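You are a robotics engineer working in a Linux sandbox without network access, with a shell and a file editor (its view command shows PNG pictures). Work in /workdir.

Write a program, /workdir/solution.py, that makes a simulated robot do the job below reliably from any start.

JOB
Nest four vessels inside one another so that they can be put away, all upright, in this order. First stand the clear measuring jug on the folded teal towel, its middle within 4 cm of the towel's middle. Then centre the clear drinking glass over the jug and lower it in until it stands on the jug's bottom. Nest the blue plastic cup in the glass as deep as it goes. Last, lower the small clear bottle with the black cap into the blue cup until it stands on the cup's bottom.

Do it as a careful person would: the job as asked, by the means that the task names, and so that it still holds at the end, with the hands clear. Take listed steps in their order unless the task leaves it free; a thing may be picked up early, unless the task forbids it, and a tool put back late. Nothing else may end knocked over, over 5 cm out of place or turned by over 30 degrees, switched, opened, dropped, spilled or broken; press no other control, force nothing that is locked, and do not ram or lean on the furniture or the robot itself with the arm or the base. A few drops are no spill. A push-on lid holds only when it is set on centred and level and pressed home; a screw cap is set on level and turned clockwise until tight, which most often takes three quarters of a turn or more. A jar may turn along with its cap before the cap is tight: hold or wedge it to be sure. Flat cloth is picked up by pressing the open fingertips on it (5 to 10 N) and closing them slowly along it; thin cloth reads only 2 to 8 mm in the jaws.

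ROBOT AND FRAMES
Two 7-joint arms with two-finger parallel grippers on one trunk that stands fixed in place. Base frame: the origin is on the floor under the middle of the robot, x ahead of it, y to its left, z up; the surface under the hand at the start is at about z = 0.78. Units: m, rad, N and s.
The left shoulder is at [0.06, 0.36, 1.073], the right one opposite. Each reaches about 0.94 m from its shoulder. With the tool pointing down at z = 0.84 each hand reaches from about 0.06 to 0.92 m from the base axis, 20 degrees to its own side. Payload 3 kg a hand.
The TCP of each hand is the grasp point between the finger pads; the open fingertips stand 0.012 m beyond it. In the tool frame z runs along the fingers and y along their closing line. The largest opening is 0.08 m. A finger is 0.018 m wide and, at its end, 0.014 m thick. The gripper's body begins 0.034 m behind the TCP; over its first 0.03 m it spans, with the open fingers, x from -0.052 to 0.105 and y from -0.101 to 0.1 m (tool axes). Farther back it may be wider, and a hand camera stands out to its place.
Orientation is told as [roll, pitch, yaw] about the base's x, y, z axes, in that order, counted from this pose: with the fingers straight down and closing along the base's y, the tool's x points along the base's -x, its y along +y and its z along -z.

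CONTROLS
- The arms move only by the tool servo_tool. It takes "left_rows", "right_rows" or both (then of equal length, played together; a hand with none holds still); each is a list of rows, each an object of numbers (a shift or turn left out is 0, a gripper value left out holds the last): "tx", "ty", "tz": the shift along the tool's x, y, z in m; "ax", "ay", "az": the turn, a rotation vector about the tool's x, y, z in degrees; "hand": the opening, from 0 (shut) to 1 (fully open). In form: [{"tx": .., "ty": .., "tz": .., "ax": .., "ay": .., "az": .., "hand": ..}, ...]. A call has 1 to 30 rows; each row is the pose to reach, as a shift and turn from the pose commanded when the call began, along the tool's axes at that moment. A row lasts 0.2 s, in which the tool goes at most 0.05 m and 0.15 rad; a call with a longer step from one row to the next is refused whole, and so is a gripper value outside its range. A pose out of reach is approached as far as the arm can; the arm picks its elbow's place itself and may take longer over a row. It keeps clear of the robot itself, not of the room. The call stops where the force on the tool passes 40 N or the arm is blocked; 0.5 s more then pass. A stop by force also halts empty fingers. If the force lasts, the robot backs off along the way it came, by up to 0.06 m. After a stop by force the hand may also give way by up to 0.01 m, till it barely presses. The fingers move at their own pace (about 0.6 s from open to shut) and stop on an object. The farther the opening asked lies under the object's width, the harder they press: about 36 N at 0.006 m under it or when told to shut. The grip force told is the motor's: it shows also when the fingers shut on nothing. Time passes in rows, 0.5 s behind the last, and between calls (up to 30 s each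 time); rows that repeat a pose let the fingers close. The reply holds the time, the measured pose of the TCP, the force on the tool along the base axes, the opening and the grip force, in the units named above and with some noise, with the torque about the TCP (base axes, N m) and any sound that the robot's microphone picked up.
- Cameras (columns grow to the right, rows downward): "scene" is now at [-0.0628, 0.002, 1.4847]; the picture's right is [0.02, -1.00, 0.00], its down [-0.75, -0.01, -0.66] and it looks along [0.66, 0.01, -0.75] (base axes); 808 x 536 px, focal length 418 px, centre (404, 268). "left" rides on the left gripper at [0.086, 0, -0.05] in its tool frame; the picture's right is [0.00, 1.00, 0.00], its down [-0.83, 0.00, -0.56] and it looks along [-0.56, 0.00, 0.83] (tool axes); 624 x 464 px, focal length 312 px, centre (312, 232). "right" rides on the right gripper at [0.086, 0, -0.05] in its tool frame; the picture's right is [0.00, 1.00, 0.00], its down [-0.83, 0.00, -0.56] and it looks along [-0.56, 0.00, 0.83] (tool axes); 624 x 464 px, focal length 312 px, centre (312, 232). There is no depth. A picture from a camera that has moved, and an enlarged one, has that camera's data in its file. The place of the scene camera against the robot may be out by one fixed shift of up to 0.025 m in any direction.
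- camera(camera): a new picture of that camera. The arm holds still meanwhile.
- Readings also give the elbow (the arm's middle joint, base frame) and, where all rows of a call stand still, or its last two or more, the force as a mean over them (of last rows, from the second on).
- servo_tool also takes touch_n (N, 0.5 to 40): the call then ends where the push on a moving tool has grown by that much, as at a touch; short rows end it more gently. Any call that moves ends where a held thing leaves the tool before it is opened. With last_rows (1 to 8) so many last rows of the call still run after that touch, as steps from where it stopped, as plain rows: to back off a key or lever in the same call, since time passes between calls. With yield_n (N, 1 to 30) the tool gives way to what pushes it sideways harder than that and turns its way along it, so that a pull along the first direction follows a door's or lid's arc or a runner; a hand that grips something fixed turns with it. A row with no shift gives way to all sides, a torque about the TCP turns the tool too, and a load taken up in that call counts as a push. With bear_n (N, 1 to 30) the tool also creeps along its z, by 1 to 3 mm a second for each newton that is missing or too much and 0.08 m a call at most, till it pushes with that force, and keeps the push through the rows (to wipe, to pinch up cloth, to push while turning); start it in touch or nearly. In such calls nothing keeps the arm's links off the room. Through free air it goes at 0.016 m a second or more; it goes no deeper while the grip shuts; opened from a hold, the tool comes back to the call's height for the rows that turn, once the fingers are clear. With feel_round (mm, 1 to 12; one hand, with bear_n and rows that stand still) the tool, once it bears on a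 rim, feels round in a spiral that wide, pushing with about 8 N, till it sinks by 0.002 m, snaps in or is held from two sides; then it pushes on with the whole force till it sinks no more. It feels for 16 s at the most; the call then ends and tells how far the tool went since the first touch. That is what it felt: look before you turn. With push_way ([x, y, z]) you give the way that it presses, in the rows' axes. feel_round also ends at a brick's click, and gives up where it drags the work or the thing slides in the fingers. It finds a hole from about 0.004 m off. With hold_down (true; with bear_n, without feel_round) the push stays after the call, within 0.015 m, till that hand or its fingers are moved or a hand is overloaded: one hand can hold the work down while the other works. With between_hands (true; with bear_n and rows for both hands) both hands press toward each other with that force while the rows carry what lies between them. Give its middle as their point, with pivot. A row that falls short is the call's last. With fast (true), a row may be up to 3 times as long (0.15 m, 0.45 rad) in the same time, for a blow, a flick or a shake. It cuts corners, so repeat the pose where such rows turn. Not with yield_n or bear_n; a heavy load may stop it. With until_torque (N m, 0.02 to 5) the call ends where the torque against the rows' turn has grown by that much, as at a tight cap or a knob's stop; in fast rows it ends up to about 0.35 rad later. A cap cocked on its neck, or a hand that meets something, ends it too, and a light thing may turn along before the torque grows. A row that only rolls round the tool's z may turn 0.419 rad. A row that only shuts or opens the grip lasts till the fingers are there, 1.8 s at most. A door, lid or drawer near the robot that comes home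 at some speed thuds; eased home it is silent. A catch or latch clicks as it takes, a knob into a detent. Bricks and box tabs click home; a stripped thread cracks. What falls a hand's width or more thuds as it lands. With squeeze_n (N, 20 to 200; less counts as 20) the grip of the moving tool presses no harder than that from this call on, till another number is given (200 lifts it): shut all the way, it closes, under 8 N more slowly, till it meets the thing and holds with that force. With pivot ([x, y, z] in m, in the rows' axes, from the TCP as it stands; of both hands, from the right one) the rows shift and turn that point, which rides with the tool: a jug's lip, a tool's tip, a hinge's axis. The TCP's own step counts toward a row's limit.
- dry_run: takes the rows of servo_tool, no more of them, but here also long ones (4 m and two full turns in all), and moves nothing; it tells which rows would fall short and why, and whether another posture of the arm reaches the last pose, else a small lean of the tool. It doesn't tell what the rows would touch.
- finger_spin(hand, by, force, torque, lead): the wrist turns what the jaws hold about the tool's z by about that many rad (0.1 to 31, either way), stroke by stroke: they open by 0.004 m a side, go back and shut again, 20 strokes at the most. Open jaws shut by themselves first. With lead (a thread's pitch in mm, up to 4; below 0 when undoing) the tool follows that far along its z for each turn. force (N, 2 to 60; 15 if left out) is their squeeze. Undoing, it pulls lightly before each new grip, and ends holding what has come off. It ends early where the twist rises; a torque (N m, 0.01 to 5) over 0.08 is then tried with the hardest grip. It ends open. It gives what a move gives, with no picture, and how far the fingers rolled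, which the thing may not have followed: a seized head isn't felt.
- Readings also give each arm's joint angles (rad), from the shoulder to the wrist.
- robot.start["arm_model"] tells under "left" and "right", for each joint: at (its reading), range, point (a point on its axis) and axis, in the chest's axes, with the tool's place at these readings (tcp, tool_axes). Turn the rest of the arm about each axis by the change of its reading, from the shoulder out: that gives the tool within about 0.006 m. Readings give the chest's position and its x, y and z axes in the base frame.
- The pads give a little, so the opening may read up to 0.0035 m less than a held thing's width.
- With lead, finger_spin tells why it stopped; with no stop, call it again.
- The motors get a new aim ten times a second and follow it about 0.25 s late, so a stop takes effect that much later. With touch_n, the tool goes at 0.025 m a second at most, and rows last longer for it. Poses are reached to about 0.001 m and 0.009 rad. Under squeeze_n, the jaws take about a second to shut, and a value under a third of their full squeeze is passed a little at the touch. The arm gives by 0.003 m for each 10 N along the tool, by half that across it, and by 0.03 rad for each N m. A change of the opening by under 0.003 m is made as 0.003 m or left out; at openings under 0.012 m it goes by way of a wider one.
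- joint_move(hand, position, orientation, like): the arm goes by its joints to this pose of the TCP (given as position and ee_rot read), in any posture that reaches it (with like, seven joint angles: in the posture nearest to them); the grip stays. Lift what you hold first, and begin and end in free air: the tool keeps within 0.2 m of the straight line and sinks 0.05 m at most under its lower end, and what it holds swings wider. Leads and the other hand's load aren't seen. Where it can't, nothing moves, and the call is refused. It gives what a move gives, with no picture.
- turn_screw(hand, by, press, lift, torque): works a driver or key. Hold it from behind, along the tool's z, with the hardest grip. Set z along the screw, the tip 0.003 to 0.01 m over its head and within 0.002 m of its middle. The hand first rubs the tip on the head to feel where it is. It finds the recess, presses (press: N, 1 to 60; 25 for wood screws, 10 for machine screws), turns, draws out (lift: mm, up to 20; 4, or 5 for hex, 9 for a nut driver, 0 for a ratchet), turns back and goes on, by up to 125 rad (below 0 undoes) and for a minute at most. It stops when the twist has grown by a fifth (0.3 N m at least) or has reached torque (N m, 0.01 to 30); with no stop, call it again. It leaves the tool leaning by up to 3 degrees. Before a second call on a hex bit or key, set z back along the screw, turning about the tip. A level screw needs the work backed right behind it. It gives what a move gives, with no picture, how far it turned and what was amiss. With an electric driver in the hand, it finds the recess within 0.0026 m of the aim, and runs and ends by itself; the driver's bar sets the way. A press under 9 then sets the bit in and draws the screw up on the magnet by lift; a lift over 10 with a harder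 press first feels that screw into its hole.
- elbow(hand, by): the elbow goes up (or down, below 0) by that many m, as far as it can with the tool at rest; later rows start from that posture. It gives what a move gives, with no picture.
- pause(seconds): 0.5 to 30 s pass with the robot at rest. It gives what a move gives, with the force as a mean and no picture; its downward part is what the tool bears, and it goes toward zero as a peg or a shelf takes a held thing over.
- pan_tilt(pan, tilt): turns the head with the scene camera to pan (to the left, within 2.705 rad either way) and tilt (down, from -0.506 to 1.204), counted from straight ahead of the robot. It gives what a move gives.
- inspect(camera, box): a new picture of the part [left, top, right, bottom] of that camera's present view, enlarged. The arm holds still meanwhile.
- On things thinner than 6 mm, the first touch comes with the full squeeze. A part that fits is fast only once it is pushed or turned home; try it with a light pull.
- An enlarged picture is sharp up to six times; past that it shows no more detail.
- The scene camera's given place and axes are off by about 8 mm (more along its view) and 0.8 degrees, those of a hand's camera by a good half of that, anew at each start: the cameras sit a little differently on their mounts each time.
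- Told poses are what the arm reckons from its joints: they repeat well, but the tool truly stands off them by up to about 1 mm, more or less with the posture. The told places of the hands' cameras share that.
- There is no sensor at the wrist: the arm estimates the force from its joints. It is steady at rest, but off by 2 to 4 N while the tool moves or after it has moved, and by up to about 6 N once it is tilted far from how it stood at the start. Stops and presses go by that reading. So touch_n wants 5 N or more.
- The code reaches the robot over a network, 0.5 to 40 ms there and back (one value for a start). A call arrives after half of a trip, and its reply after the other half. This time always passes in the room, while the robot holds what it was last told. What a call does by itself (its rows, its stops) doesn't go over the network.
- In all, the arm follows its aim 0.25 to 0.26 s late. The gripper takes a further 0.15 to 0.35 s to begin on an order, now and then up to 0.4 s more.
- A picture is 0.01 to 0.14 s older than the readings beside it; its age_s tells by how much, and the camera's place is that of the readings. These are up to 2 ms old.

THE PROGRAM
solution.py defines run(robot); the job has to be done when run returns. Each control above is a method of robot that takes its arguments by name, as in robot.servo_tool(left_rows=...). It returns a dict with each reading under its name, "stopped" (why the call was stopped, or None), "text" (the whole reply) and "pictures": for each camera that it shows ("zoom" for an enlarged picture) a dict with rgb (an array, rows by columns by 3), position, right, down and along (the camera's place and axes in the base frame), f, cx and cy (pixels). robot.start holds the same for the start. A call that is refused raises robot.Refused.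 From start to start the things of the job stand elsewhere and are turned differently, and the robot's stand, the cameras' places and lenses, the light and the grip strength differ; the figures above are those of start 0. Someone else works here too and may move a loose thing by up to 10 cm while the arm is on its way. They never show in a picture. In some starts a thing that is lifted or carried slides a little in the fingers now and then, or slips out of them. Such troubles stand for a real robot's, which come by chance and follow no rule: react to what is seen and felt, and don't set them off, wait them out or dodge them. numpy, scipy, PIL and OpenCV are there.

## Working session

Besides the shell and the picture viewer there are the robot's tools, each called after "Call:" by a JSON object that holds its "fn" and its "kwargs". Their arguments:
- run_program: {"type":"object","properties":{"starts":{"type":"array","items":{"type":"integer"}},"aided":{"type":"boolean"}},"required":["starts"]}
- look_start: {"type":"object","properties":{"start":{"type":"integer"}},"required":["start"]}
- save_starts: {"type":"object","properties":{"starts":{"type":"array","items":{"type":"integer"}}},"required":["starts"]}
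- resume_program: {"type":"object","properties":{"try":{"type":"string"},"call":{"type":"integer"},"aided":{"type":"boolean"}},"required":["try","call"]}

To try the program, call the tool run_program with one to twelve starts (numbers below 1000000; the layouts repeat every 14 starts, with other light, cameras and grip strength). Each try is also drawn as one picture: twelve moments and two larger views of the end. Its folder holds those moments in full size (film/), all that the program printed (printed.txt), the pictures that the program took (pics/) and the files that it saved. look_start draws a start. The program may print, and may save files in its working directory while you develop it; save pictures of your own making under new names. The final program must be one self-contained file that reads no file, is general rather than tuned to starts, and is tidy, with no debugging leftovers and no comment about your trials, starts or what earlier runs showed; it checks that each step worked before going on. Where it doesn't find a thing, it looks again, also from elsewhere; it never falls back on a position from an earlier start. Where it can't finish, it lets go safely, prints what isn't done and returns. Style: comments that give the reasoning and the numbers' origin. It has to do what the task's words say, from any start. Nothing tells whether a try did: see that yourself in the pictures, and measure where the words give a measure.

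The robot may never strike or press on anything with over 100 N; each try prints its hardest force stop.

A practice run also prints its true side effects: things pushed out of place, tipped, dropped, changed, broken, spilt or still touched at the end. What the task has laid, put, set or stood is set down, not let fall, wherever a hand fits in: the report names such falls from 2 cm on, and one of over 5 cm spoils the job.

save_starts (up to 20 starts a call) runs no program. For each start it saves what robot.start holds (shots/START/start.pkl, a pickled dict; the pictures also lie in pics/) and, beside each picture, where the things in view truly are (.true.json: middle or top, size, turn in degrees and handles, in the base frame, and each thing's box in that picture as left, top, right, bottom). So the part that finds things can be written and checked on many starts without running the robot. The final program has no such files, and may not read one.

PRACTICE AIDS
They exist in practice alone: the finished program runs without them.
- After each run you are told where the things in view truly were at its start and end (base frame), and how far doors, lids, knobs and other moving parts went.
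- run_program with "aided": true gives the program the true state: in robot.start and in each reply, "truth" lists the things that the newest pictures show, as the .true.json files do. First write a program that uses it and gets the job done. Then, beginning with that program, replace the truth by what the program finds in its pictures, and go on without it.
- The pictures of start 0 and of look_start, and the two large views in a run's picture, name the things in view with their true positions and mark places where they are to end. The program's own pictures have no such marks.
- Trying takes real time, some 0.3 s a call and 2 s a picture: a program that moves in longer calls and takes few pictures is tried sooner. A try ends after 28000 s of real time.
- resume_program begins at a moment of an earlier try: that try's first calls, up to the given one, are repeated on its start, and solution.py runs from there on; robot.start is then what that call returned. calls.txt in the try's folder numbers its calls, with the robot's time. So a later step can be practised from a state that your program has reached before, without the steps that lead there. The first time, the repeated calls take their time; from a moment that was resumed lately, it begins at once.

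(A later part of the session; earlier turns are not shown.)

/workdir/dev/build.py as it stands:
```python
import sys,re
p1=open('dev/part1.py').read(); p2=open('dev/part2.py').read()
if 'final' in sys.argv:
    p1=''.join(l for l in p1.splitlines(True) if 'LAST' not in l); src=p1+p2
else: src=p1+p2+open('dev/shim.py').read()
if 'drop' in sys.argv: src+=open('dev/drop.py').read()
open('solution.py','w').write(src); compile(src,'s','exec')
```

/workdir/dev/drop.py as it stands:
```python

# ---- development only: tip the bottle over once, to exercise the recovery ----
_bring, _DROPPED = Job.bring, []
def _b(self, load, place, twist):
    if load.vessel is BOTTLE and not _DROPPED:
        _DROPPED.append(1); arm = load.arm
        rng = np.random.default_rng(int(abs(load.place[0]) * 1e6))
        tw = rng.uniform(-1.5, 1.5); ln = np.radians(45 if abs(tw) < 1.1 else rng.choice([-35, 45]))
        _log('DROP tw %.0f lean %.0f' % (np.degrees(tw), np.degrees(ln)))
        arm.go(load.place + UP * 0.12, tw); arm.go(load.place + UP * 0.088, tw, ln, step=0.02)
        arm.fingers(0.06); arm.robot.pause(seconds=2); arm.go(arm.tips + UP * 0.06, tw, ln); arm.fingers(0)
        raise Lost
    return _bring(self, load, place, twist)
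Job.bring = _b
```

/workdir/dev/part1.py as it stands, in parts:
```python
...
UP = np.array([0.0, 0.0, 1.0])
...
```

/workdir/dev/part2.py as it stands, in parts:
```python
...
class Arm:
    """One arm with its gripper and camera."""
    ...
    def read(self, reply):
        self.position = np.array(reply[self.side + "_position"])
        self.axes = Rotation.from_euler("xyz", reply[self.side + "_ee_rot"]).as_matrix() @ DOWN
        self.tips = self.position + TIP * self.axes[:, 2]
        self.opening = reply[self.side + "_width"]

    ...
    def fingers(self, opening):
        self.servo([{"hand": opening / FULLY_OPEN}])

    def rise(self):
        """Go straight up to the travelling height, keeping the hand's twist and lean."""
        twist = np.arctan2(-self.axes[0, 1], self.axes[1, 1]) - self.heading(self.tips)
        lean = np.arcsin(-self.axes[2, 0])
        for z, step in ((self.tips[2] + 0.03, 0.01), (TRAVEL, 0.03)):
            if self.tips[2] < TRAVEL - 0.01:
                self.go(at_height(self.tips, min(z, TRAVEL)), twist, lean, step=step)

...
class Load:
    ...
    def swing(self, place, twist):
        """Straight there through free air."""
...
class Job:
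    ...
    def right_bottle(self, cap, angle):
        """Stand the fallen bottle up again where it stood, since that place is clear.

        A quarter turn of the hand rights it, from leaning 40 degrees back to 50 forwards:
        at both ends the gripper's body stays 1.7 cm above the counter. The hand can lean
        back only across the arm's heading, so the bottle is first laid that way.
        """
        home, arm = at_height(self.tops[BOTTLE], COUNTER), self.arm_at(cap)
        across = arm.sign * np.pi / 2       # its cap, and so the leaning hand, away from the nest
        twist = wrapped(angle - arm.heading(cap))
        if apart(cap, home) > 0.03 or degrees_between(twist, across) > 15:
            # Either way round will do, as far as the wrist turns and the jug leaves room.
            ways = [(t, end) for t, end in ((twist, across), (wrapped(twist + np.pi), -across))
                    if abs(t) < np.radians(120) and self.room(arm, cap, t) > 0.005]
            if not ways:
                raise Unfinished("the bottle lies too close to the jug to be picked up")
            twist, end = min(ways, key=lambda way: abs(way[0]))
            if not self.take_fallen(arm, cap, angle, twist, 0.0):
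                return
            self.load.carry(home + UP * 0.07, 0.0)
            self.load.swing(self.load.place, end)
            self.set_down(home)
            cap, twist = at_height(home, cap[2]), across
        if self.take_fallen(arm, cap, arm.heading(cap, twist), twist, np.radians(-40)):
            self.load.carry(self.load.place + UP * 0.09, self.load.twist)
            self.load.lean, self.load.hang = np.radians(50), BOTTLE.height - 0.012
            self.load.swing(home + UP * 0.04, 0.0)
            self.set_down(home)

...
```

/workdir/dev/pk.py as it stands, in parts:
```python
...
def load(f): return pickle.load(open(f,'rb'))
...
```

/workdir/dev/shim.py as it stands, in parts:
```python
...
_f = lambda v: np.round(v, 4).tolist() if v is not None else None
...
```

Call:
{"fn": "resume_program", "kwargs": {"try": "019_start2", "call": 188, "aided": true}}

```text
start 2: the program ran to its end; ended at 290 s after 1 calls; force stops 0; side effects: travel bottle/cap is still touched; picture: runs/020_start2/film.png
truly, at the start (base frame, m): measuring jug middle [0.685, 0.456, 0.852], turned 107.0 degrees; folded hand towel middle [0.718, 0.049, 0.807], turned -124.0 degrees; tooth glass middle [0.645, -0.205, 0.845], turned -37.0 degrees; plastic cup middle [0.859, -0.266, 0.83], turned 86.0 degrees; travel bottle middle [0.71, -0.35, 0.819], turned 180.0 degrees; travel bottle cap middle [0.71, -0.35, 0.854], turned 180.0 degrees
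truly, at the end (base frame, m): measuring jug middle [0.711, 0.061, 0.908], turned 90.0 degrees; folded hand towel middle [0.717, 0.05, 0.807], turned -124.0 degrees; tooth glass middle [0.714, 0.039, 0.904], turned -21.0 degrees; plastic cup middle [0.714, 0.039, 0.9], turned 110.0 degrees; travel bottle middle [0.703, -0.351, 0.848], turned 12.0 degrees; travel bottle cap middle [0.703, -0.351, 0.883], turned 12.0 degrees; thursday lid middle [0.947, -0.35, 0.806], turned to -0.0 degrees (shut 0.0, open 115.0); friday lid middle [0.947, -0.38, 0.806], turned to -0.0 degrees (shut 0.0, open 115.0); wednesday lid middle [0.947, -0.32, 0.806], turned to -0.0 degrees (shut 0.0, open 115.0); saturday lid middle [0.947, -0.41, 0.806], turned to -0.0 degrees (shut 0.0, open 115.0); tuesday lid middle [0.947, -0.29, 0.806], turned to -0.0 degrees (shut 0.0, open 115.0); weekly pill box middle [0.95, -0.35, 0.792], turned 180.0 degrees; sunday lid middle [0.947, -0.44, 0.806], turned to -0.0 degrees (shut 0.0, open 115.0); monday lid middle [0.947, -0.26, 0.806], turned to -0.0 degrees (shut 0.0, open 115.0); nail brush middle [0.92, -0.56, 0.797], turned -160.0 degrees; sponge middle [0.93, -0.13, 0.796]
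truly, parts that move: left top drawer slides from 0 (shut) to 380 (open) mm: 0 at the start, 0 to 0 on the way, 0 at the end; monday lid turns from 0 (shut) to 115 (open) degrees: -0 at the start, -0 to -0 on the way, -0 at the end; tuesday lid turns from 0 (shut) to 115 (open) degrees: -0 at the start, -0 to -0 on the way, -0 at the end; wednesday lid turns from 0 (shut) to 115 (open) degrees: -0 at the start, -0 to -0 on the way, -0 at the end; thursday lid turns from 0 (shut) to 115 (open) degrees: -0 at the start, -0 to -0 on the way, -0 at the end; friday lid turns from 0 (shut) to 115 (open) degrees: -0 at the start, -0 to -0 on the way, -0 at the end; saturday lid turns from 0 (shut) to 115 (open) degrees: -0 at the start, -0 to -0 on the way, -0 at the end; sunday lid turns from 0 (shut) to 115 (open) degrees: -0 at the start, -0 to -0 on the way, -0 at the end
t: 289.1
left_position: [0.619, 0.5001, 1.1725]
left_ee_rot: [0.002, 0.005, 0.251]
left_contact_force: [-0.4, 0.6, -0.1]
left_wrist_torque: [0.04, -0.04, 0.21]
left_width: 0.08
left_finger_force: 0.0
left_joint angles: [0.003, 0.047, -0.255, 1.751, 0.01, 1.353, -0.002]
left_elbow: [0.1549, 0.38, 1.3849]
right_position: [0.701, -0.351, 0.8911]
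right_ee_rot: [-0.003, -0.873, 0.014]
right_contact_force: [3.8, -1.7, 1.7]
right_wrist_torque: [0.03, 0.45, 0.37]
right_width: 0.0324
right_finger_force: 22.9
right_joint angles: [0.051, 0.548, -0.04, 2.297, -0.016, -0.576, 0.03]
right_elbow: [0.295, -0.352, 1.3002]
right joints allow a turn about the tool's z of: [2.269, -3.84]
chest position: [-0.0, -0.0001, 1.073]
chest axes: [[1.0, 0.0, 0.0], [0.0, 1.0, 0.0], [0.0, 0.0, 1.0]]
head pan, tilt: [0.054, 0.808]
t: 290.0
left_position: [0.6191, 0.5, 1.1725]
left_ee_rot: [0.002, 0.005, 0.251]
left_contact_force: [0.0, 0.7, -0.6]
left_wrist_torque: [0.05, -0.03, 0.18]
left_width: 0.08
left_finger_force: 0.0
left_joint angles: [0.003, 0.047, -0.255, 1.749, 0.01, 1.353, -0.002]
left_elbow: [0.1549, 0.38, 1.3849]
right_position: [0.7013, -0.3511, 0.8888]
right_ee_rot: [-0.007, -0.862, 0.017]
right_contact_force: [4.8, -0.8, 0.8]
right_wrist_torque: [-0.11, 0.49, 0.48]
right_width: 0.0324
right_finger_force: 23.2
right_joint angles: [-0.002, 0.55, 0.024, 2.295, 0.03, -0.565, -0.033]
right_elbow: [0.2949, -0.3589, 1.2991]
right hand out of reach, approached as far as the arm can: row 2 (row 2: joint 6 at its end (1 is at the shoulder); short by 0.004 m and 0.0 rad)
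right joints allow a turn about the tool's z of: [2.443, -4.014]
chest position: [-0.0, -0.0001, 1.073]
chest axes: [[1.0, 0.0, 0.0], [0.0, 1.0, 0.0], [0.0, 0.0, 1.0]]
head pan, tilt: [0.054, 0.808]
```

```bash
cd /workdir && python3 - <<'EOF'
import json,glob
for s in range(14):
    T={}
    for f in glob.glob(f'shots/{s}/pics/*.true.json'):
        t=json.load(open(f))
        for x in (t['things'] if isinstance(t,dict) else t): T[x['name']]=x
    print(s,{k.split()[-1]:T[k]['centre'][:2] for k in ('travel bottle','measuring jug','folded hand towel','tooth glass','plastic cup') if k in T})
EOF
cat > dev/exp2.py <<'EOF'
def run(robot):
    arm = Arm(robot, 'right')
    def go(p, t, l, **k):
        st = arm.go(np.array(p), np.radians(t), np.radians(l), **k)
        txt = [x for x in arm._r['text'].splitlines() if 'reach' in x or 'block' in x]
        e = np.linalg.norm(arm.tips - p)
        assert not st, st
        return '%d/%d e%.0f z%.2f q5 %.1f q6 %.2f %s' % (t, l, e * 1e3, arm._r['right_elbow'][2], arm._r['right_joint angles'][4], arm._r['right_joint angles'][5], txt[0][55:120] if txt else '')
    go([0.71, -0.35, 0.95], 0, 50)
    for end in (45, 70):
      for x, y in ((0.62, -0.3), (0.66, -0.45), (0.71, -0.35), (0.76, -0.3), (0.80, -0.42)):
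        go([x, y, 1.03], 0, 0); go([x, y, 0.954], -90, 0)
        a = go([x, y, 0.87], -90, -40); a = go([x, y, 0.805], -90, -40, step=0.01); go([x, y, 0.887], -90, -40)
        b = go([x, y, 0.89], end, 50); c = go([x, y, 0.856], end, 50, step=0.004)
        go([x, y, 1.03], end, 50)
        print(x, y, a, '|', b, '|', c)
EOF
cat dev/part1.py dev/part2.py dev/shim.py dev/exp2.py > solution.py
```

```text
0 {'bottle': [0.66, -0.35], 'jug': [0.685, 0.391], 'towel': [0.658, 0.138], 'glass': [0.803, -0.355], 'cup': [0.677, -0.446]}
1 {'bottle': [0.76, -0.3], 'jug': [0.755, 0.417], 'towel': [0.769, 0.016], 'glass': [0.882, -0.259], 'cup': [0.758, -0.419]}
2 {'bottle': [0.71, -0.35], 'jug': [0.685, 0.456], 'towel': [0.718, 0.049], 'glass': [0.645, -0.205], 'cup': [0.859, -0.266]}
3 {'bottle': [0.71, -0.4], 'jug': [0.778, 0.449], 'towel': [0.701, 0.055], 'glass': [0.667, -0.258], 'cup': [0.802, -0.32]}
4 {'bottle': [0.71, -0.35], 'jug': [0.732, 0.373], 'towel': [0.692, 0.12], 'glass': [0.822, -0.208], 'cup': [0.794, -0.533]}
5 {'bottle': [0.71, -0.35], 'jug': [0.827, 0.288], 'towel': [0.73, 0.004], 'glass': [0.804, -0.206], 'cup': [0.846, -0.404]}
6 {'bottle': [0.66, -0.35], 'jug': [0.606, 0.33], 'towel': [0.654, 0.051], 'glass': [0.607, -0.249], 'cup': [0.791, -0.355]}
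7 {'bottle': [0.71, -0.4], 'jug': [0.661, 0.305], 'towel': [0.721, -0.003], 'glass': [0.819, -0.23], 'cup': [0.693, -0.223]}
8 {'bottle': [0.76, -0.35], 'jug': [0.771, 0.322], 'towel': [0.803, 0.041], 'glass': [0.774, -0.195], 'cup': [0.87, -0.465]}
9 {'bottle': [0.66, -0.35], 'jug': [0.687, 0.424], 'towel': [0.733, 0.097], 'glass': [0.757, -0.197], 'cup': [0.811, -0.364]}
10 {'bottle': [0.71, -0.4], 'jug': [0.668, 0.31], 'towel': [0.794, 0.028], 'glass': [0.794, -0.238], 'cup': [0.639, -0.315]}
11 {'bottle': [0.71, -0.4], 'jug': [0.746, 0.492], 'towel': [0.748, 0.102], 'glass': [0.65, -0.17], 'cup': [0.687, -0.538]}
12 {'bottle': [0.71, -0.35], 'jug': [0.695, 0.366], 'towel': [0.799, 0.08], 'glass': [0.65, -0.18], 'cup': [0.749, -0.452]}
13 {'bottle': [0.71, -0.4], 'jug': [0.784, 0.219], 'towel': [0.769, -0.036], 'glass': [0.696, -0.283], 'cup': [0.83, -0.342]}
```

Call:
{"fn": "resume_program", "kwargs": {"try": "019_start2", "call": 188, "aided": true}}

```text
start 2: the program ran to its end; ended at 477 s after 81 calls; force stops 0; side effects: travel bottle/cap is still touched; picture: runs/021_start2/film.png
truly, at the start (base frame, m): measuring jug middle [0.685, 0.456, 0.852], turned 107.0 degrees; folded hand towel middle [0.718, 0.049, 0.807], turned -124.0 degrees; tooth glass middle [0.645, -0.205, 0.845], turned -37.0 degrees; plastic cup middle [0.859, -0.266, 0.83], turned 86.0 degrees; travel bottle middle [0.71, -0.35, 0.819], turned 180.0 degrees; travel bottle cap middle [0.71, -0.35, 0.854], turned 180.0 degrees
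truly, at the end (base frame, m): measuring jug middle [0.711, 0.061, 0.908], turned 90.0 degrees; folded hand towel middle [0.717, 0.05, 0.807], turned -124.0 degrees; tooth glass middle [0.714, 0.039, 0.904], turned -21.0 degrees; plastic cup middle [0.714, 0.039, 0.9], turned 110.0 degrees; travel bottle middle [0.796, -0.426, 0.998], turned 76.0 degrees; travel bottle cap middle [0.797, -0.426, 1.033], turned 76.0 degrees; sunday lid middle [0.947, -0.44, 0.806], turned to -0.0 degrees (shut 0.0, open 115.0); saturday lid middle [0.947, -0.41, 0.806], turned to -0.0 degrees (shut 0.0, open 115.0); friday lid middle [0.947, -0.38, 0.806], turned to -0.0 degrees (shut 0.0, open 115.0); thursday lid middle [0.947, -0.35, 0.806], turned to -0.0 degrees (shut 0.0, open 115.0); wednesday lid middle [0.947, -0.32, 0.806], turned to -0.0 degrees (shut 0.0, open 115.0); nail brush middle [0.92, -0.56, 0.797], turned -160.0 degrees; weekly pill box middle [0.95, -0.35, 0.792], turned 180.0 degrees; tuesday lid middle [0.947, -0.29, 0.806], turned to -0.0 degrees (shut 0.0, open 115.0); monday lid middle [0.947, -0.26, 0.806], turned to -0.0 degrees (shut 0.0, open 115.0); vitamin tablet middle [1.068, -0.341, 0.79], turned 180.0 degrees
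truly, parts that move: thursday lid turns from 0 (shut) to 115 (open) degrees: -0 at the start, -0 to -0 on the way, -0 at the end; friday lid turns from 0 (shut) to 115 (open) degrees: -0 at the start, -0 to -0 on the way, -0 at the end; wednesday lid turns from 0 (shut) to 115 (open) degrees: -0 at the start, -0 to -0 on the way, -0 at the end; saturday lid turns from 0 (shut) to 115 (open) degrees: -0 at the start, -0 to -0 on the way, -0 at the end; tuesday lid turns from 0 (shut) to 115 (open) degrees: -0 at the start, -0 to -0 on the way, -0 at the end; sunday lid turns from 0 (shut) to 115 (open) degrees: -0 at the start, -0 to -0 on the way, -0 at the end; monday lid turns from 0 (shut) to 115 (open) degrees: -0 at the start, -0 to -0 on the way, -0 at the end; right top drawer slides from 0 (shut) to 380 (open) mm: 0 at the start, 0 to 0 on the way, 0 at the end
0.62 -0.3 -90/-40 e1 z1.30 q5 0.9 q6 0.93  | 45/50 e1 z1.36 q5 1.6 q6 0.58  | 45/50 e1 z1.34 q5 1.7 q6 0.56 
0.66 -0.45 -90/-40 e1 z1.27 q5 0.7 q6 0.89  | 45/50 e1 z1.28 q5 0.9 q6 0.08  | 45/50 e0 z1.25 q5 0.9 q6 0.01 
0.71 -0.35 -90/-40 e1 z1.22 q5 0.3 q6 0.85  | 45/50 e1 z1.20 q5 -0.5 q6 0.06  | 45/50 e1 z1.18 q5 -0.6 q6 0.03 
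0.76 -0.3 -90/-40 e1 z1.17 q5 0.1 q6 0.94  | 45/50 e0 z1.15 q5 -0.8 q6 0.22  | 45/50 e1 z1.13 q5 -0.8 q6 0.19 
0.8 -0.42 -90/-40 e1 z1.12 q5 -0.1 q6 1.05  | 45/50 e0 z1.11 q5 -0.9 q6 0.33  | 45/50 e0 z1.10 q5 -0.9 q6 0.31 
0.62 -0.3 -90/-40 e1 z1.22 q5 -0.2 q6 0.69  | 70/50 e1 z1.09 q5 -0.9 q6 0.69  | 70/50 e0 z1.09 q5 -0.9 q6 0.62 
0.66 -0.45 -90/-40 e1 z1.20 q5 -0.1 q6 0.75  | 70/50 e0 z1.08 q5 -0.9 q6 0.71  | 70/50 e1 z1.08 q5 -0.8 q6 0.65 
0.71 -0.35 -90/-40 e1 z1.18 q5 -0.2 q6 0.83  | 70/50 e1 z1.08 q5 -0.8 q6 0.73  | 70/50 e1 z1.08 q5 -0.7 q6 0.69 
0.76 -0.3 -90/-40 e1 z1.15 q5 -0.1 q6 0.94  | 70/50 e1 z1.09 q5 -0.7 q6 0.78  | 70/50 e1 z1.08 q5 -0.6 q6 0.73 
0.8 -0.42 -90/-40 e1 z1.12 q5 -0.1 q6 1.05  | 70/50 e1 z1.08 q5 -0.6 q6 0.83  | 70/50 e1 z1.08 q5 -0.6 q6 0.79
```

```bash
cd /workdir && python3 - <<'EOF'
s=open('dev/part2.py').read()
s=s.replace("self.load.swing(home + UP * 0.04, 0.0)","self.load.swing(home + UP * 0.04, -across * 2 / 3)")
s=s.replace('''at both ends the gripper's body stays 1.7 cm above the counter. The hand can lean
        back only across the arm's heading, so the bottle is first laid that way.''','''at both ends the gripper's body stays 1.7 cm above the counter. The wrist allows
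        these leans only across the arm's heading, so the bottle is first laid that way.''')
open('dev/part2.py','w').write(s)
EOF
python3 dev/build.py drop; grep -n "see\|handle" runs/019_start2/log.txt | sed -n 8,62p | cut -c1-120
```

```text
28:   see jug 1 0.02 [0.6887, 0.4424, 0.925] score 0.69
33:   see jug 1 0.02 [0.6893, 0.4417, 0.925] score 0.67
38:   see towel [0.7201, 0.0469, 0.835] score 0.60
49:   see jug 2 0.02 [0.714, 0.0379, 0.98] score 0.53
50:   handle 88
51:   see towel [0.7203, 0.0467, 0.835] score 0.78
54:   see glass 1 0.13 [0.6456, -0.2044, 0.91] score 0.81
57:   see glass 1 0.02 [0.6451, -0.2039, 0.91] score 0.72
62:   see glass 1 0.02 [0.6468, -0.2041, 0.91] score 0.61
67:   see jug 1 0.015 [0.7137, 0.0386, 0.98] score 0.54
78:   see jug 2 0.02 [0.7115, 0.0419, 0.98] score 0.51
79:   handle 88
80:   see glass 2 0.025 [0.7054, 0.0526, 0.9695] score 0.74
81:   see glass 1 0.006 [0.706, 0.0528, 0.969] score 0.75
84:   see glass 1 0.13 [0.7055, 0.0523, 0.969] score 0.77
87:   see glass 1 0.02 [0.7048, 0.0527, 0.969] score 0.68
92:   see glass 1 0.02 [0.7061, 0.0531, 0.969] score 0.55
97:   see jug 1 0.015 [0.7113, 0.0429, 0.98] score 0.54
108:   see jug 2 0.02 [0.7099, 0.0448, 0.98] score 0.53
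109:   handle 88
110:   see glass 2 0.025 [0.7039, 0.0555, 0.9696] score 0.74
111:   see glass 1 0.006 [0.7046, 0.0557, 0.969] score 0.75
114:   see glass 1 0.13 [0.7036, 0.0551, 0.969] score 0.78
117:   see glass 1 0.02 [0.7032, 0.0557, 0.969] score 0.64
122:   see glass 1 0.02 [0.7045, 0.0562, 0.969] score 0.55
127:   see jug 1 0.015 [0.7103, 0.0471, 0.98] score 0.53
138:   see jug 2 0.02 [0.7103, 0.0471, 0.98] score 0.51
139:   handle 90
140:   see glass 2 0.025 [0.7135, 0.0387, 0.9704] score 0.67
141:   see glass 1 0.006 [0.7141, 0.0398, 0.969] score 0.64
144:   see cup 1 0.13 [0.8582, -0.2653, 0.88] score 0.97
147:   see cup 1 0.02 [0.8589, -0.2651, 0.88] score 0.94
152:   see cup 1 0.02 [0.8593, -0.2654, 0.88] score 0.70
157:   see jug 1 0.015 [0.7103, 0.0471, 0.98] score 0.53
168:   see jug 2 0.02 [0.7104, 0.047, 0.98] score 0.55
169:   handle 90
170:   see glass 2 0.025 [0.7142, 0.0407, 0.9699] score 0.71
171:   see glass 1 0.006 [0.7148, 0.0409, 0.969] score 0.69
172:   see cup 2 0.025 [0.7143, 0.0405, 0.9492] score 0.94
173:   see cup 1 0.006 [0.7139, 0.0402, 0.95] score 0.92
176:   see bottle 1 0.13 [0.7103, -0.3492, 0.861] score 0.96
179:   see bottle 1 0.02 [0.7103, -0.3497, 0.861] score 0.92
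184:   see bottle 1 0.02 [0.7103, -0.3499, 0.861] score 0.85
199:   see jug 2 0.02 [0.7104, 0.0468, 0.98] score 0.53
200:   handle 90
201:   see glass 2 0.025 [0.7142, 0.0408, 0.9697] score 0.72
202:   see glass 1 0.006 [0.7142, 0.0411, 0.969] score 0.72
203:   see cup 2 0.025 [0.7142, 0.0406, 0.9491] score 0.94
204:   see cup 1 0.006 [0.7136, 0.0403, 0.95] score 0.90
205:   see bottle 2 0.025 None score 0.40
208:   see bottle 1 0.13 None score 0.30
221:   see bottle 6 (0.25, 0.7) None score 0.30
222:   see fallen 6 [0.6629, -0.3603, 0.804] 195 score 0.66
227:   see fallen 1 [0.6625, -0.3617, 0.804] 195 score 0.74
245:   see fallen 1 [0.7121, -0.3501, 0.804] 272 score 0.67
```

```bash
cd /workdir && sed -n 36,142p runs/019_start2/log.txt | grep -v picture | cut -c1-200; ls runs/019_start2/pics | head -60
```

```text
left go [0.7143, 0.0383, 0.87] tw 0 lean 0.0/0.0 err [1.6, 0.6, 1.1] tipz 0.9736 w 0.0593 F [-0.5, 1.1, -1.9] t 37.0 
   see towel [0.7201, 0.0469, 0.835] score 0.60
left go [0.7143, 0.0383, 0.823] tw 0 lean 0.0/0.0 err [0.2, -0.3, 12.3] tipz 0.9378 w 0.0593 F [0.9, -1.0, 0.9] t 40.5  (left hand): the force on the tool changed by as much as 
left fingers 0.02 tipz 0.9379 -> 0.0202 F [0.7, -0.9, 1.6] t 41.9 
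left go [0.7146, 0.0379, 0.9679] tw -0 lean 0.3/0.3 err [0.2, 0.2, 0.3] tipz 0.9682 w 0.0202 F [-0.6, -0.4, -0.2] t 43.2 
left go [0.7148, 0.0381, 1.03] tw -0 lean 0.3/0.3 err [0.4, 0.3, -0.5] tipz 1.0295 w 0.0202 F [-0.7, -1.4, -1.1] t 44.4 
left go [0.55, 0.42, 1.18] tw 0 lean 0.0/0.0 err [-0.3, 0.2, -0.7] tipz 1.1793 w 0.0202 F [-0.5, 0.8, 0.7] t 48.0 
left fingers 0.08 tipz 1.1792 -> 0.08 F [-0.4, 0.8, 0.8] t 50.3 
right go [0.7143, 0.0383, 1.03] tw 0 lean 0.0/0.0 err [0.9, -2.3, -0.1] tipz 1.0299 w 0.08 F [0.2, 1.2, 0.5] t 54.6 
right go [0.7077, 0.009, 1.08] tw 0 lean 0.0/0.0 err [-0.5, 2.5, 0.2] tipz 1.0802 w 0.08 F [0.9, 1.4, 1.1] t 56.4 
   see jug 2 0.02 [0.714, 0.0379, 0.98] score 0.53
   handle 88
   see towel [0.7203, 0.0467, 0.835] score 0.78
right go [0.6464, -0.2038, 1.03] tw 0 lean 0.0/0.0 err [-0.5, -0.8, -0.4] tipz 1.0296 w 0.08 F [1.6, 1.3, 0.5] t 58.4 
   see glass 1 0.13 [0.6456, -0.2044, 0.91] score 0.81
right go [0.6456, -0.2044, 0.955] tw 0 lean 0.0/0.0 err [-0.6, 0.6, 0.0] tipz 0.9550 w 0.08 F [0.4, 1.8, 2.7] t 59.5 
   see glass 1 0.02 [0.6451, -0.2039, 0.91] score 0.72
right fingers 0.015 tipz 0.9547 -> 0.0146 F [0.3, 2.2, 2.9] t 61.1 
right go [0.6451, -0.2039, 0.922] tw 0 lean 0.0/0.0 err [0.3, 0.2, 0.6] tipz 0.9226 w 0.0146 F [0.7, 1.9, 1.6] t 62.1 
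right go [0.6451, -0.2039, 0.894] tw 0 lean 0.0/0.0 err [-0.4, -0.3, 0.0] tipz 0.8940 w 0.0146 F [1.7, 0.9, 2.7] t 63.8 
   see glass 1 0.02 [0.6468, -0.2041, 0.91] score 0.61
right fingers 0.056 tipz 0.8938 -> 0.0502 F [2.1, 0.2, 2.5] t 69.4 
right go [0.6451, -0.2039, 1.002] tw 0 lean 0.0/0.0 err [0.2, -0.2, -0.3] tipz 1.1155 w 0.0503 F [1.4, 0.9, -1.3] t 71.5 
right go [0.714, 0.0379, 1.002] tw 0 lean 0.0/2.5 err [0.6, 0.6, -1.8] tipz 1.1139 w 0.0503 F [1.1, 1.4, -1.7] t 74.0 
   see jug 1 0.015 [0.7137, 0.0386, 0.98] score 0.54
right go [0.714, 0.0379, 0.873] tw 0 lean 0.0/0.0 err [-0.6, -0.4, 0.5] tipz 0.9873 w 0.0503 F [1.8, 0.5, -0.7] t 79.7 
right go [0.714, 0.0379, 0.827] tw 0 lean 0.0/0.0 err [0.6, -0.5, 12.3] tipz 0.9531 w 0.0504 F [0.8, 1.7, 2.9] t 83.3  (right hand): the force on the tool changed by as much as
right fingers 0.015 tipz 0.9530 -> 0.0155 F [1.9, 1.7, 2.1] t 84.8 
right go [0.7139, 0.0379, 0.983] tw -0 lean -0.0/0.0 err [-0.1, -0.1, -0.1] tipz 0.9829 w 0.0155 F [1.0, 1.9, 1.1] t 86.1 
right go [0.7138, 0.0378, 1.03] tw -0 lean -0.0/0.0 err [-0.0, 0.2, 0.2] tipz 1.0302 w 0.0155 F [0.9, -0.2, 0.2] t 87.2 
right go [0.714, 0.0379, 1.03] tw 0 lean 0.0/0.0 err [0.2, -1.2, 0.2] tipz 1.0302 w 0.0155 F [1.5, -0.2, 1.0] t 88.7 
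right fingers 0.08 tipz 1.0295 -> 0.0798 F [2.9, 0.7, 1.8] t 90.3 
right go [0.7074, 0.0086, 1.08] tw 0 lean 0.0/0.0 err [-0.4, 0.5, 0.7] tipz 1.0807 w 0.0798 F [1.3, 1.4, 1.9] t 92.0 
   see jug 2 0.02 [0.7115, 0.0419, 0.98] score 0.51
   handle 88
   see glass 2 0.025 [0.7054, 0.0526, 0.9695] score 0.74
   see glass 1 0.006 [0.706, 0.0528, 0.969] score 0.75
right go [0.706, 0.0528, 1.079] tw 0 lean 0.0/1.0 err [0.4, -0.4, 0.2] tipz 1.0792 w 0.0798 F [-0.1, 1.4, 3.0] t 93.6 
   see glass 1 0.13 [0.7055, 0.0523, 0.969] score 0.77
right go [0.7055, 0.0523, 1.014] tw 0 lean 0.0/0.0 err [0.2, 0.3, -1.1] tipz 1.0129 w 0.0798 F [1.6, 2.1, 1.1] t 94.7 
   see glass 1 0.02 [0.7048, 0.0527, 0.969] score 0.68
right fingers 0.015 tipz 1.0130 -> 0.0149 F [-0.1, 2.2, 2.1] t 96.2 
right go [0.7048, 0.0527, 0.981] tw 0 lean 0.0/0.0 err [-0.3, 0.4, 0.7] tipz 0.9817 w 0.0149 F [0.4, 0.8, 1.8] t 97.1 
right go [0.7048, 0.0527, 0.953] tw 0 lean 0.0/0.0 err [0.1, -1.1, 0.9] tipz 0.9539 w 0.0149 F [0.9, 0.8, 1.0] t 99.5 
   see glass 1 0.02 [0.7061, 0.0531, 0.969] score 0.55
right fingers 0.056 tipz 0.9530 -> 0.0502 F [-0.2, 1.2, 0.5] t 105.2 
right go [0.7048, 0.0527, 1.002] tw 0 lean 0.0/2.5 err [-0.7, 0.9, -2.1] tipz 1.1138 w 0.0502 F [2.4, 2.6, -1.5] t 106.9 
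right go [0.7115, 0.0419, 1.002] tw 0 lean 0.0/2.5 err [0.3, -0.3, 1.3] tipz 1.1172 w 0.0503 F [1.7, 0.4, 1.6] t 107.7 
   see jug 1 0.015 [0.7113, 0.0429, 0.98] score 0.54
right go [0.7115, 0.0419, 0.873] tw 0 lean 0.0/0.0 err [0.3, -0.2, -0.6] tipz 0.9864 w 0.0504 F [1.5, 1.0, 0.4] t 113.5 
right go [0.7115, 0.0419, 0.827] tw 0 lean 0.0/0.0 err [0.7, 0.6, 11.4] tipz 0.9524 w 0.0504 F [2.3, 1.2, 1.3] t 117.2  (right hand): the force on the tool changed by as much as
right fingers 0.015 tipz 0.9520 -> 0.0146 F [0.5, 2.5, 1.8] t 119.0 
right go [0.7116, 0.0419, 0.982] tw 0 lean 0.1/0.1 err [0.1, -0.3, 0.8] tipz 0.9828 w 0.0146 F [2.0, 1.0, -0.6] t 120.3 
right go [0.7117, 0.0416, 1.03] tw 0 lean 0.1/0.1 err [0.1, 0.6, -0.7] tipz 1.0293 w 0.0146 F [0.7, 3.0, 1.3] t 121.3 
right go [0.7115, 0.0419, 1.03] tw 0 lean 0.0/0.0 err [-0.1, -0.9, 0.7] tipz 1.0307 w 0.0146 F [0.8, 0.9, -0.1] t 122.2 
right fingers 0.08 tipz 1.0299 -> 0.0799 F [2.9, 0.4, 1.7] t 123.5 
right go [0.705, 0.0126, 1.08] tw 0 lean 0.0/0.0 err [0.0, -0.0, -0.3] tipz 1.0797 w 0.0799 F [1.6, 0.2, 2.5] t 124.5 
   see jug 2 0.02 [0.7099, 0.0448, 0.98] score 0.53
   handle 88
   see glass 2 0.025 [0.7039, 0.0555, 0.9696] score 0.74
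   see glass 1 0.006 [0.7046, 0.0557, 0.969] score 0.75
right go [0.7046, 0.0557, 1.079] tw 0 lean 0.0/1.0 err [0.1, 0.2, 0.4] tipz 1.0794 w 0.0799 F [1.3, 0.8, 0.2] t 126.1 
   see glass 1 0.13 [0.7036, 0.0551, 0.969] score 0.78
right go [0.7036, 0.0551, 1.014] tw 0 lean 0.0/0.0 err [-0.1, -0.2, 0.6] tipz 1.0146 w 0.0799 F [2.2, 2.5, 2.1] t 127.2 
   see glass 1 0.02 [0.7032, 0.0557, 0.969] score 0.64
right fingers 0.015 tipz 1.0143 -> 0.0146 F [0.9, 1.9, 1.0] t 128.9 
right go [0.7032, 0.0557, 0.981] tw 0 lean 0.0/0.0 err [-0.5, 0.0, 0.2] tipz 0.9812 w 0.0146 F [3.1, 0.4, 2.1] t 129.8 
right go [0.7032, 0.0557, 0.953] tw 0 lean 0.0/0.0 err [0.5, 0.1, -0.3] tipz 0.9527 w 0.0146 F [3.2, -0.4, 0.4] t 131.5 
   see glass 1 0.02 [0.7045, 0.0562, 0.969] score 0.55
right fingers 0.056 tipz 0.9531 -> 0.0499 F [2.3, 0.1, 1.9] t 137.1 
right go [0.7032, 0.0557, 1.002] tw 0 lean 0.0/2.5 err [-0.6, 0.4, -1.6] tipz 1.1144 w 0.0499 F [2.1, 2.5, -3.6] t 138.9 
right go [0.7099, 0.0448, 1.002] tw 0 lean 0.0/2.5 err [-0.4, 0.5, 0.6] tipz 1.1166 w 0.05 F [2.2, 2.8, 0.7] t 139.6 
   see jug 1 0.015 [0.7103, 0.0471, 0.98] score 0.53
right go [0.7099, 0.0448, 0.873] tw 0 lean 0.0/0.0 err [0.3, -1.2, -0.4] tipz 0.9867 w 0.0502 F [1.2, 0.8, -1.5] t 145.4 
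right go [0.7099, 0.0448, 0.827] tw 0 lean 0.0/0.0 err [0.6, -0.3, 11.1] tipz 0.9522 w 0.0502 F [2.4, 2.4, 2.5] t 149.0  (right hand): the force on the tool changed by as much as
right fingers 0.015 tipz 0.9516 -> 0.0149 F [2.2, 1.6, 1.8] t 150.6 
right go [0.71, 0.0449, 0.9816] tw 0 lean -0.1/-0.1 err [0.3, -0.0, 0.1] tipz 0.9817 w 0.0149 F [0.5, 1.2, 0.8] t 151.9 
right go [0.7102, 0.0449, 1.03] tw 0 lean -0.1/-0.1 err [-0.9, -0.2, 0.4] tipz 1.0304 w 0.0149 F [0.6, 1.2, 1.4] t 152.8 
right go [0.7099, 0.0448, 1.03] tw 0 lean 0.0/0.0 err [0.4, -0.3, 0.2] tipz 1.0302 w 0.0149 F [2.8, 1.1, 0.7] t 153.6 
right fingers 0.08 tipz 1.0302 -> 0.0798 F [2.7, 1.1, 0.7] t 155.3 
right go [0.7036, 0.0155, 1.08] tw 0 lean 0.0/0.0 err [0.1, 0.8, -0.1] tipz 1.0799 w 0.0798 F [1.2, 1.3, 2.2] t 156.3 
   see jug 2 0.02 [0.7103, 0.0471, 0.98] score 0.51
   handle 90
   see glass 2 0.025 [0.7135, 0.0387, 0.9704] score 0.67
   see glass 1 0.006 [0.7141, 0.0398, 0.969] score 0.64
right go [0.8614, -0.266, 1.03] tw 0 lean 0.0/7.0 err [-0.2, 0.5, 1.2] tipz 1.0312 w 0.0798 F [1.5, 1.1, 2.3] t 159.9 
000_left.json
000_left.png
000_right.json
000_right.png
000_scene.json
000_scene.png
002_left.json
002_left.png
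004_left.json
004_left.png
006_left.json
006_left.png
009_right.json
009_right.png
011_right.json
011_right.png
013_right.json
013_right.png
016_left.json
016_left.png
018_left.json
018_left.png
020_left.json
020_left.png
025_left.json
025_left.png
030_left.json
030_left.png
041_right.json
041_right.png
043_right.json
043_right.png
045_right.json
045_right.png
047_right.json
047_right.png
052_right.json
052_right.png
057_right.json
057_right.png
068_right.json
068_right.png
070_right.json
070_right.png
072_right.json
072_right.png
074_right.json
074_right.png
079_right.json
079_right.png
084_right.json
084_right.png
094_right.json
094_right.png
096_right.json
096_right.png
098_right.json
098_right.png
101_right.json
101_right.png
```

```bash
cd /workdir && cat > dev/off.py <<'EOF'
"""Offsets between where a vessel was set down and where it was seen next."""
import sys,re,numpy as np
for d in sys.argv[1:]:
    L=open(d+'/log.txt').read().splitlines(); out=[]; pend=None
    for l in L:
        m=re.match(r'(\w+) go \[(.*?)\] tw (\S+) lean (\S+)/(\S+) err \[(.*?)\] tipz (\S+) w (\S+) F \[(.*?)\] t (\S+) ?(.*)',l)
        if m and 'changed by' in m[11]:
            w=float(m[8]); p=np.array(eval(m[2]))[:2]
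            name='jug' if w>0.055 else 'glass' if w>0.044 else 'cup' if w>0.0335 else 'bottle'
            sy=0.36 if m[1]=='left' else -0.36
            h=np.arctan2(p[1]-sy,p[0]-0.06)+np.radians(float(m[3])); pend=(name,p,h,w)
        m=re.match(r'   see (\w+) (\d) (\S+) \[(.*)\] score',l)
        if m and pend and m[1]==pend[0] and (m[2]=='1' or m[1] in('jug','bottle')):
            e=(np.array(eval(m[4]))[:2]-pend[1])*1e3; h=pend[2]
            out.append('%s(%.0f,%.0f)'%(m[1],e@[np.cos(h),np.sin(h)],e@[-np.sin(h),np.cos(h)])); pend=None
    print(d[5:],' '.join(out))
EOF
python3 dev/off.py runs/011_* runs/014_* runs/019_*; python3 - <<'EOF'
import cv2,numpy as np
f=['057','068','094']
import glob
fs=sorted(glob.glob('/workdir/runs/019_start2/pics/*right.png'))
print([x[-13:-10] for x in fs])
ims=[cv2.imread(f'/workdir/runs/019_start2/pics/{k}_right.png') for k in ('057','068','084','094')]
cv2.imwrite('/tmp/m1.png',np.vstack([np.hstack(ims[:2]),np.hstack(ims[2:])]))
EOF
```

```text
011_start14 jug(1,-3) glass(1,-1) cup(-1,0) bottle(0,-4) bottle(1,-1)
011_start15 jug(2,-2) glass(1,0) cup(-1,-1) bottle(1,-1)
011_start19 jug(2,-3) glass(1,-1) cup(4,-2) bottle(1,-2)
011_start26 jug(-1,2) glass(-0,0) glass(-2,1) cup(1,-1) bottle(0,0)
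014_start16 jug(0,0) glass(1,2) cup(0,0) bottle(1,2)
014_start17 jug(-1,-1) glass(0,-2) cup(-0,1) bottle(-0,1)
014_start18 jug(2,-2) glass(2,-1) cup(0,1) bottle(2,1)
014_start20 jug(4,-1) glass(-1,-1) cup(0,1) bottle(3,-1)
014_start21 jug(0,-3) glass(-1,2) cup(1,-1) bottle(1,-1)
014_start22 jug(3,-3) glass(1,0) cup(1,-0) bottle(1,0)
014_start23 jug(2,0) glass(1,-1) cup(-3,-2)
014_start24 jug(-1,-2) glass(-0,1) cup(0,0) bottle(0,-1)
014_start25 jug(1,-2) glass(-2,-2) cup(-0,0) bottle(0,-1)
014_start27 jug(-1,-1) glass(-2,-1) cup(0,-0) bottle(-1,-1)
019_start0 jug(2,-3) glass(-1,-0) cup(-1,0) bottle(-7,0) bottle(-1,-1)
019_start1 jug(1,-3) glass(-2,0) cup(1,-0) bottle(-8,2) bottle(-1,-0)
019_start2 jug(-0,-0) glass(1,17) glass(1,15) glass(1,-6) cup(0,0)
019_start3 jug(1,-4) glass(2,-1) cup(-0,1)
['000', '009', '011', '013', '041', '043', '045', '047', '052', '057', '068', '070', '072', '074', '079', '084', '094', '096', '098', '101', '105', '110', '120', '122', '124', '127', '131', '136', '145', '148', '150', '152', '157', '170', '172', '174', '183', '185', '187', '192', '211']
```

View /tmp/m1.png

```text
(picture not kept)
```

```bash
cd /workdir && sed -n 54,70p runs/019_start2/calls.txt && cat > dev/exp2.py <<'EOF'
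def run(robot):
    arm = Arm(robot, 'right')
    def shot(name):
        r = robot.camera(camera='right'); t = r['truth']
        T = {x['name']: x for x in (t['things'] if isinstance(t, dict) else t)}
        print(name, 'w', arm.opening, 'tips', _f(arm.tips), [(k[-5:], T[k]['centre'], T[k].get('tilt')) for k in ('tooth glass', 'measuring jug') if k in T])
    shot('touch')
    for w in (0.047, 0.044, 0.038, 0.03, 0.015):
        arm.fingers(w); shot(w)
    arm.rise(); shot('up')
EOF
cat dev/part1.py dev/part2.py dev/shim.py dev/exp2.py > solution.py
```

```text
54 88.7 s servo_tool
55 90.3 s servo_tool
56 90.3 s camera
57 92.0 s servo_tool
58 92.1 s camera
59 93.6 s servo_tool
60 93.6 s camera
61 94.7 s servo_tool
62 94.8 s camera
63 96.2 s servo_tool
64 97.1 s servo_tool
65 99.5 s servo_tool
66 99.6 s camera
67 105.2 s servo_tool
68 106.9 s servo_tool
69 107.7 s servo_tool
70 107.7 s camera
```

```bash
cd /workdir && sed -n 47,53p runs/019_start2/calls.txt
```

```text
47 74.0 s servo_tool
48 74.0 s camera
49 79.7 s servo_tool
50 83.3 s servo_tool
51 84.8 s servo_tool
52 86.1 s servo_tool
53 87.2 s servo_tool
```

Call:
{"fn": "resume_program", "kwargs": {"try": "019_start2", "call": 50, "aided": true}}

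```text
start 2: the program ran to its end; ended at 92 s after 14 calls; force stops 0; side effects: none; picture: runs/022_start2/film.png
truly, at the start (base frame, m): measuring jug middle [0.685, 0.456, 0.852], turned 107.0 degrees; folded hand towel middle [0.718, 0.049, 0.807], turned -124.0 degrees; tooth glass middle [0.645, -0.205, 0.845], turned -37.0 degrees; plastic cup middle [0.859, -0.266, 0.83], turned 86.0 degrees; travel bottle middle [0.71, -0.35, 0.819], turned 180.0 degrees; travel bottle cap middle [0.71, -0.35, 0.854], turned 180.0 degrees
truly, at the end (base frame, m): measuring jug middle [0.716, 0.052, 0.908], turned 88.0 degrees; folded hand towel middle [0.718, 0.049, 0.807], turned -124.0 degrees; tooth glass middle [0.713, 0.038, 0.904], turned -20.0 degrees; plastic cup middle [0.859, -0.266, 0.83], turned 86.0 degrees; travel bottle middle [0.71, -0.35, 0.819], turned 180.0 degrees; sponge middle [0.93, -0.13, 0.796]; electric toothbrush middle [1.028, 0.163, 0.795], turned -80.0 degrees; monday lid middle [0.947, -0.26, 0.806], turned to -0.0 degrees (shut 0.0, open 115.0)
truly, parts that move: left top drawer slides from 0 (shut) to 380 (open) mm: 0 at the start, 0 to 0 on the way, 0 at the end; monday lid turns from 0 (shut) to 115 (open) degrees: -0 at the start, -0 to -0 on the way, -0 at the end; tuesday lid turns from 0 (shut) to 115 (open) degrees: -0 at the start, -0 to -0 on the way, -0 at the end; wednesday lid turns from 0 (shut) to 115 (open) degrees: -0 at the start, -0 to -0 on the way, -0 at the end; thursday lid turns from 0 (shut) to 115 (open) degrees: -0 at the start, -0 to -0 on the way, -0 at the end; friday lid turns from 0 (shut) to 115 (open) degrees: -0 at the start, -0 to -0 on the way, -0 at the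 end; saturday lid turns from 0 (shut) to 115 (open) degrees: -0 at the start, -0 to -0 on the way, -0 at the end; sunday lid turns from 0 (shut) to 115 (open) degrees: -0 at the start, -0 to -0 on the way, -0 at the end
touch w 0.0504 tips [0.7142, 0.0373, 0.9531] [('glass', [0.715, 0.037, 0.905], 0), ('g jug', [0.716, 0.052, 0.908], 0)]
0.047 w 0.0475 tips [0.7135, 0.0383, 0.953] [('glass', [0.713, 0.038, 0.904], 0), ('g jug', [0.716, 0.052, 0.908], 0)]
0.044 w 0.0445 tips [0.7135, 0.0383, 0.953] [('glass', [0.713, 0.038, 0.904], 0), ('g jug', [0.716, 0.052, 0.908], 0)]
0.038 w 0.0385 tips [0.7135, 0.0383, 0.953] [('glass', [0.713, 0.038, 0.904], 0), ('g jug', [0.716, 0.052, 0.908], 0)]
0.03 w 0.0305 tips [0.7135, 0.0383, 0.953] [('glass', [0.713, 0.038, 0.904], 0), ('g jug', [0.716, 0.052, 0.908], 0)]
0.015 w 0.0155 tips [0.7135, 0.0383, 0.953] [('glass', [0.713, 0.038, 0.904], 0), ('g jug', [0.716, 0.052, 0.908], 0)]
up w 0.0155 tips [0.7138, 0.0379, 1.0296] [('glass', [0.713, 0.038, 0.904], 0), ('g jug', [0.716, 0.052, 0.908], 0)]
```

```bash
cd /workdir && sed -i 's/for w in (0.047, 0.044, 0.038, 0.03, 0.015):/for w in (0.015,):/; s/^    shot(.touch.)$//' dev/exp2.py && cat dev/part1.py dev/part2.py dev/shim.py dev/exp2.py > solution.py
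```

```text
(no output)
```

Call:
{"fn": "resume_program", "kwargs": {"try": "019_start2", "call": 50, "aided": true}}

```text
start 2: the program ran to its end; ended at 88 s after 5 calls; force stops 0; side effects: none; picture: runs/023_start2/film.png
truly, at the start (base frame, m): measuring jug middle [0.685, 0.456, 0.852], turned 107.0 degrees; folded hand towel middle [0.718, 0.049, 0.807], turned -124.0 degrees; tooth glass middle [0.645, -0.205, 0.845], turned -37.0 degrees; plastic cup middle [0.859, -0.266, 0.83], turned 86.0 degrees; travel bottle middle [0.71, -0.35, 0.819], turned 180.0 degrees; travel bottle cap middle [0.71, -0.35, 0.854], turned 180.0 degrees
truly, at the end (base frame, m): measuring jug middle [0.713, 0.056, 0.908], turned 88.0 degrees; folded hand towel middle [0.718, 0.049, 0.807], turned -124.0 degrees; tooth glass middle [0.705, 0.051, 0.904], turned -20.0 degrees; plastic cup middle [0.859, -0.266, 0.83], turned 86.0 degrees; travel bottle middle [0.71, -0.35, 0.819], turned 180.0 degrees; sponge middle [0.93, -0.13, 0.796]; electric toothbrush middle [1.028, 0.163, 0.795], turned -80.0 degrees
0.015 w 0.0155 tips [0.7136, 0.0381, 0.9529] [('glass', [0.705, 0.051, 0.904], 0), ('g jug', [0.713, 0.056, 0.908], 0)]
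up w 0.0155 tips [0.7141, 0.0367, 1.0298] [('glass', [0.705, 0.051, 0.904], 0), ('g jug', [0.713, 0.056, 0.908], 0)]
```

```bash
cd /workdir && sed -i 's/for w in (0.015,):/for w in (arm.opening - 0.004, 0.015):/' dev/exp2.py && cat dev/part1.py dev/part2.py dev/shim.py dev/exp2.py > solution.py; sed -n 72,75p runs/019_start2/calls.txt
```

```text
72 117.2 s servo_tool
73 119.0 s servo_tool
74 120.3 s servo_tool
75 121.3 s servo_tool
```

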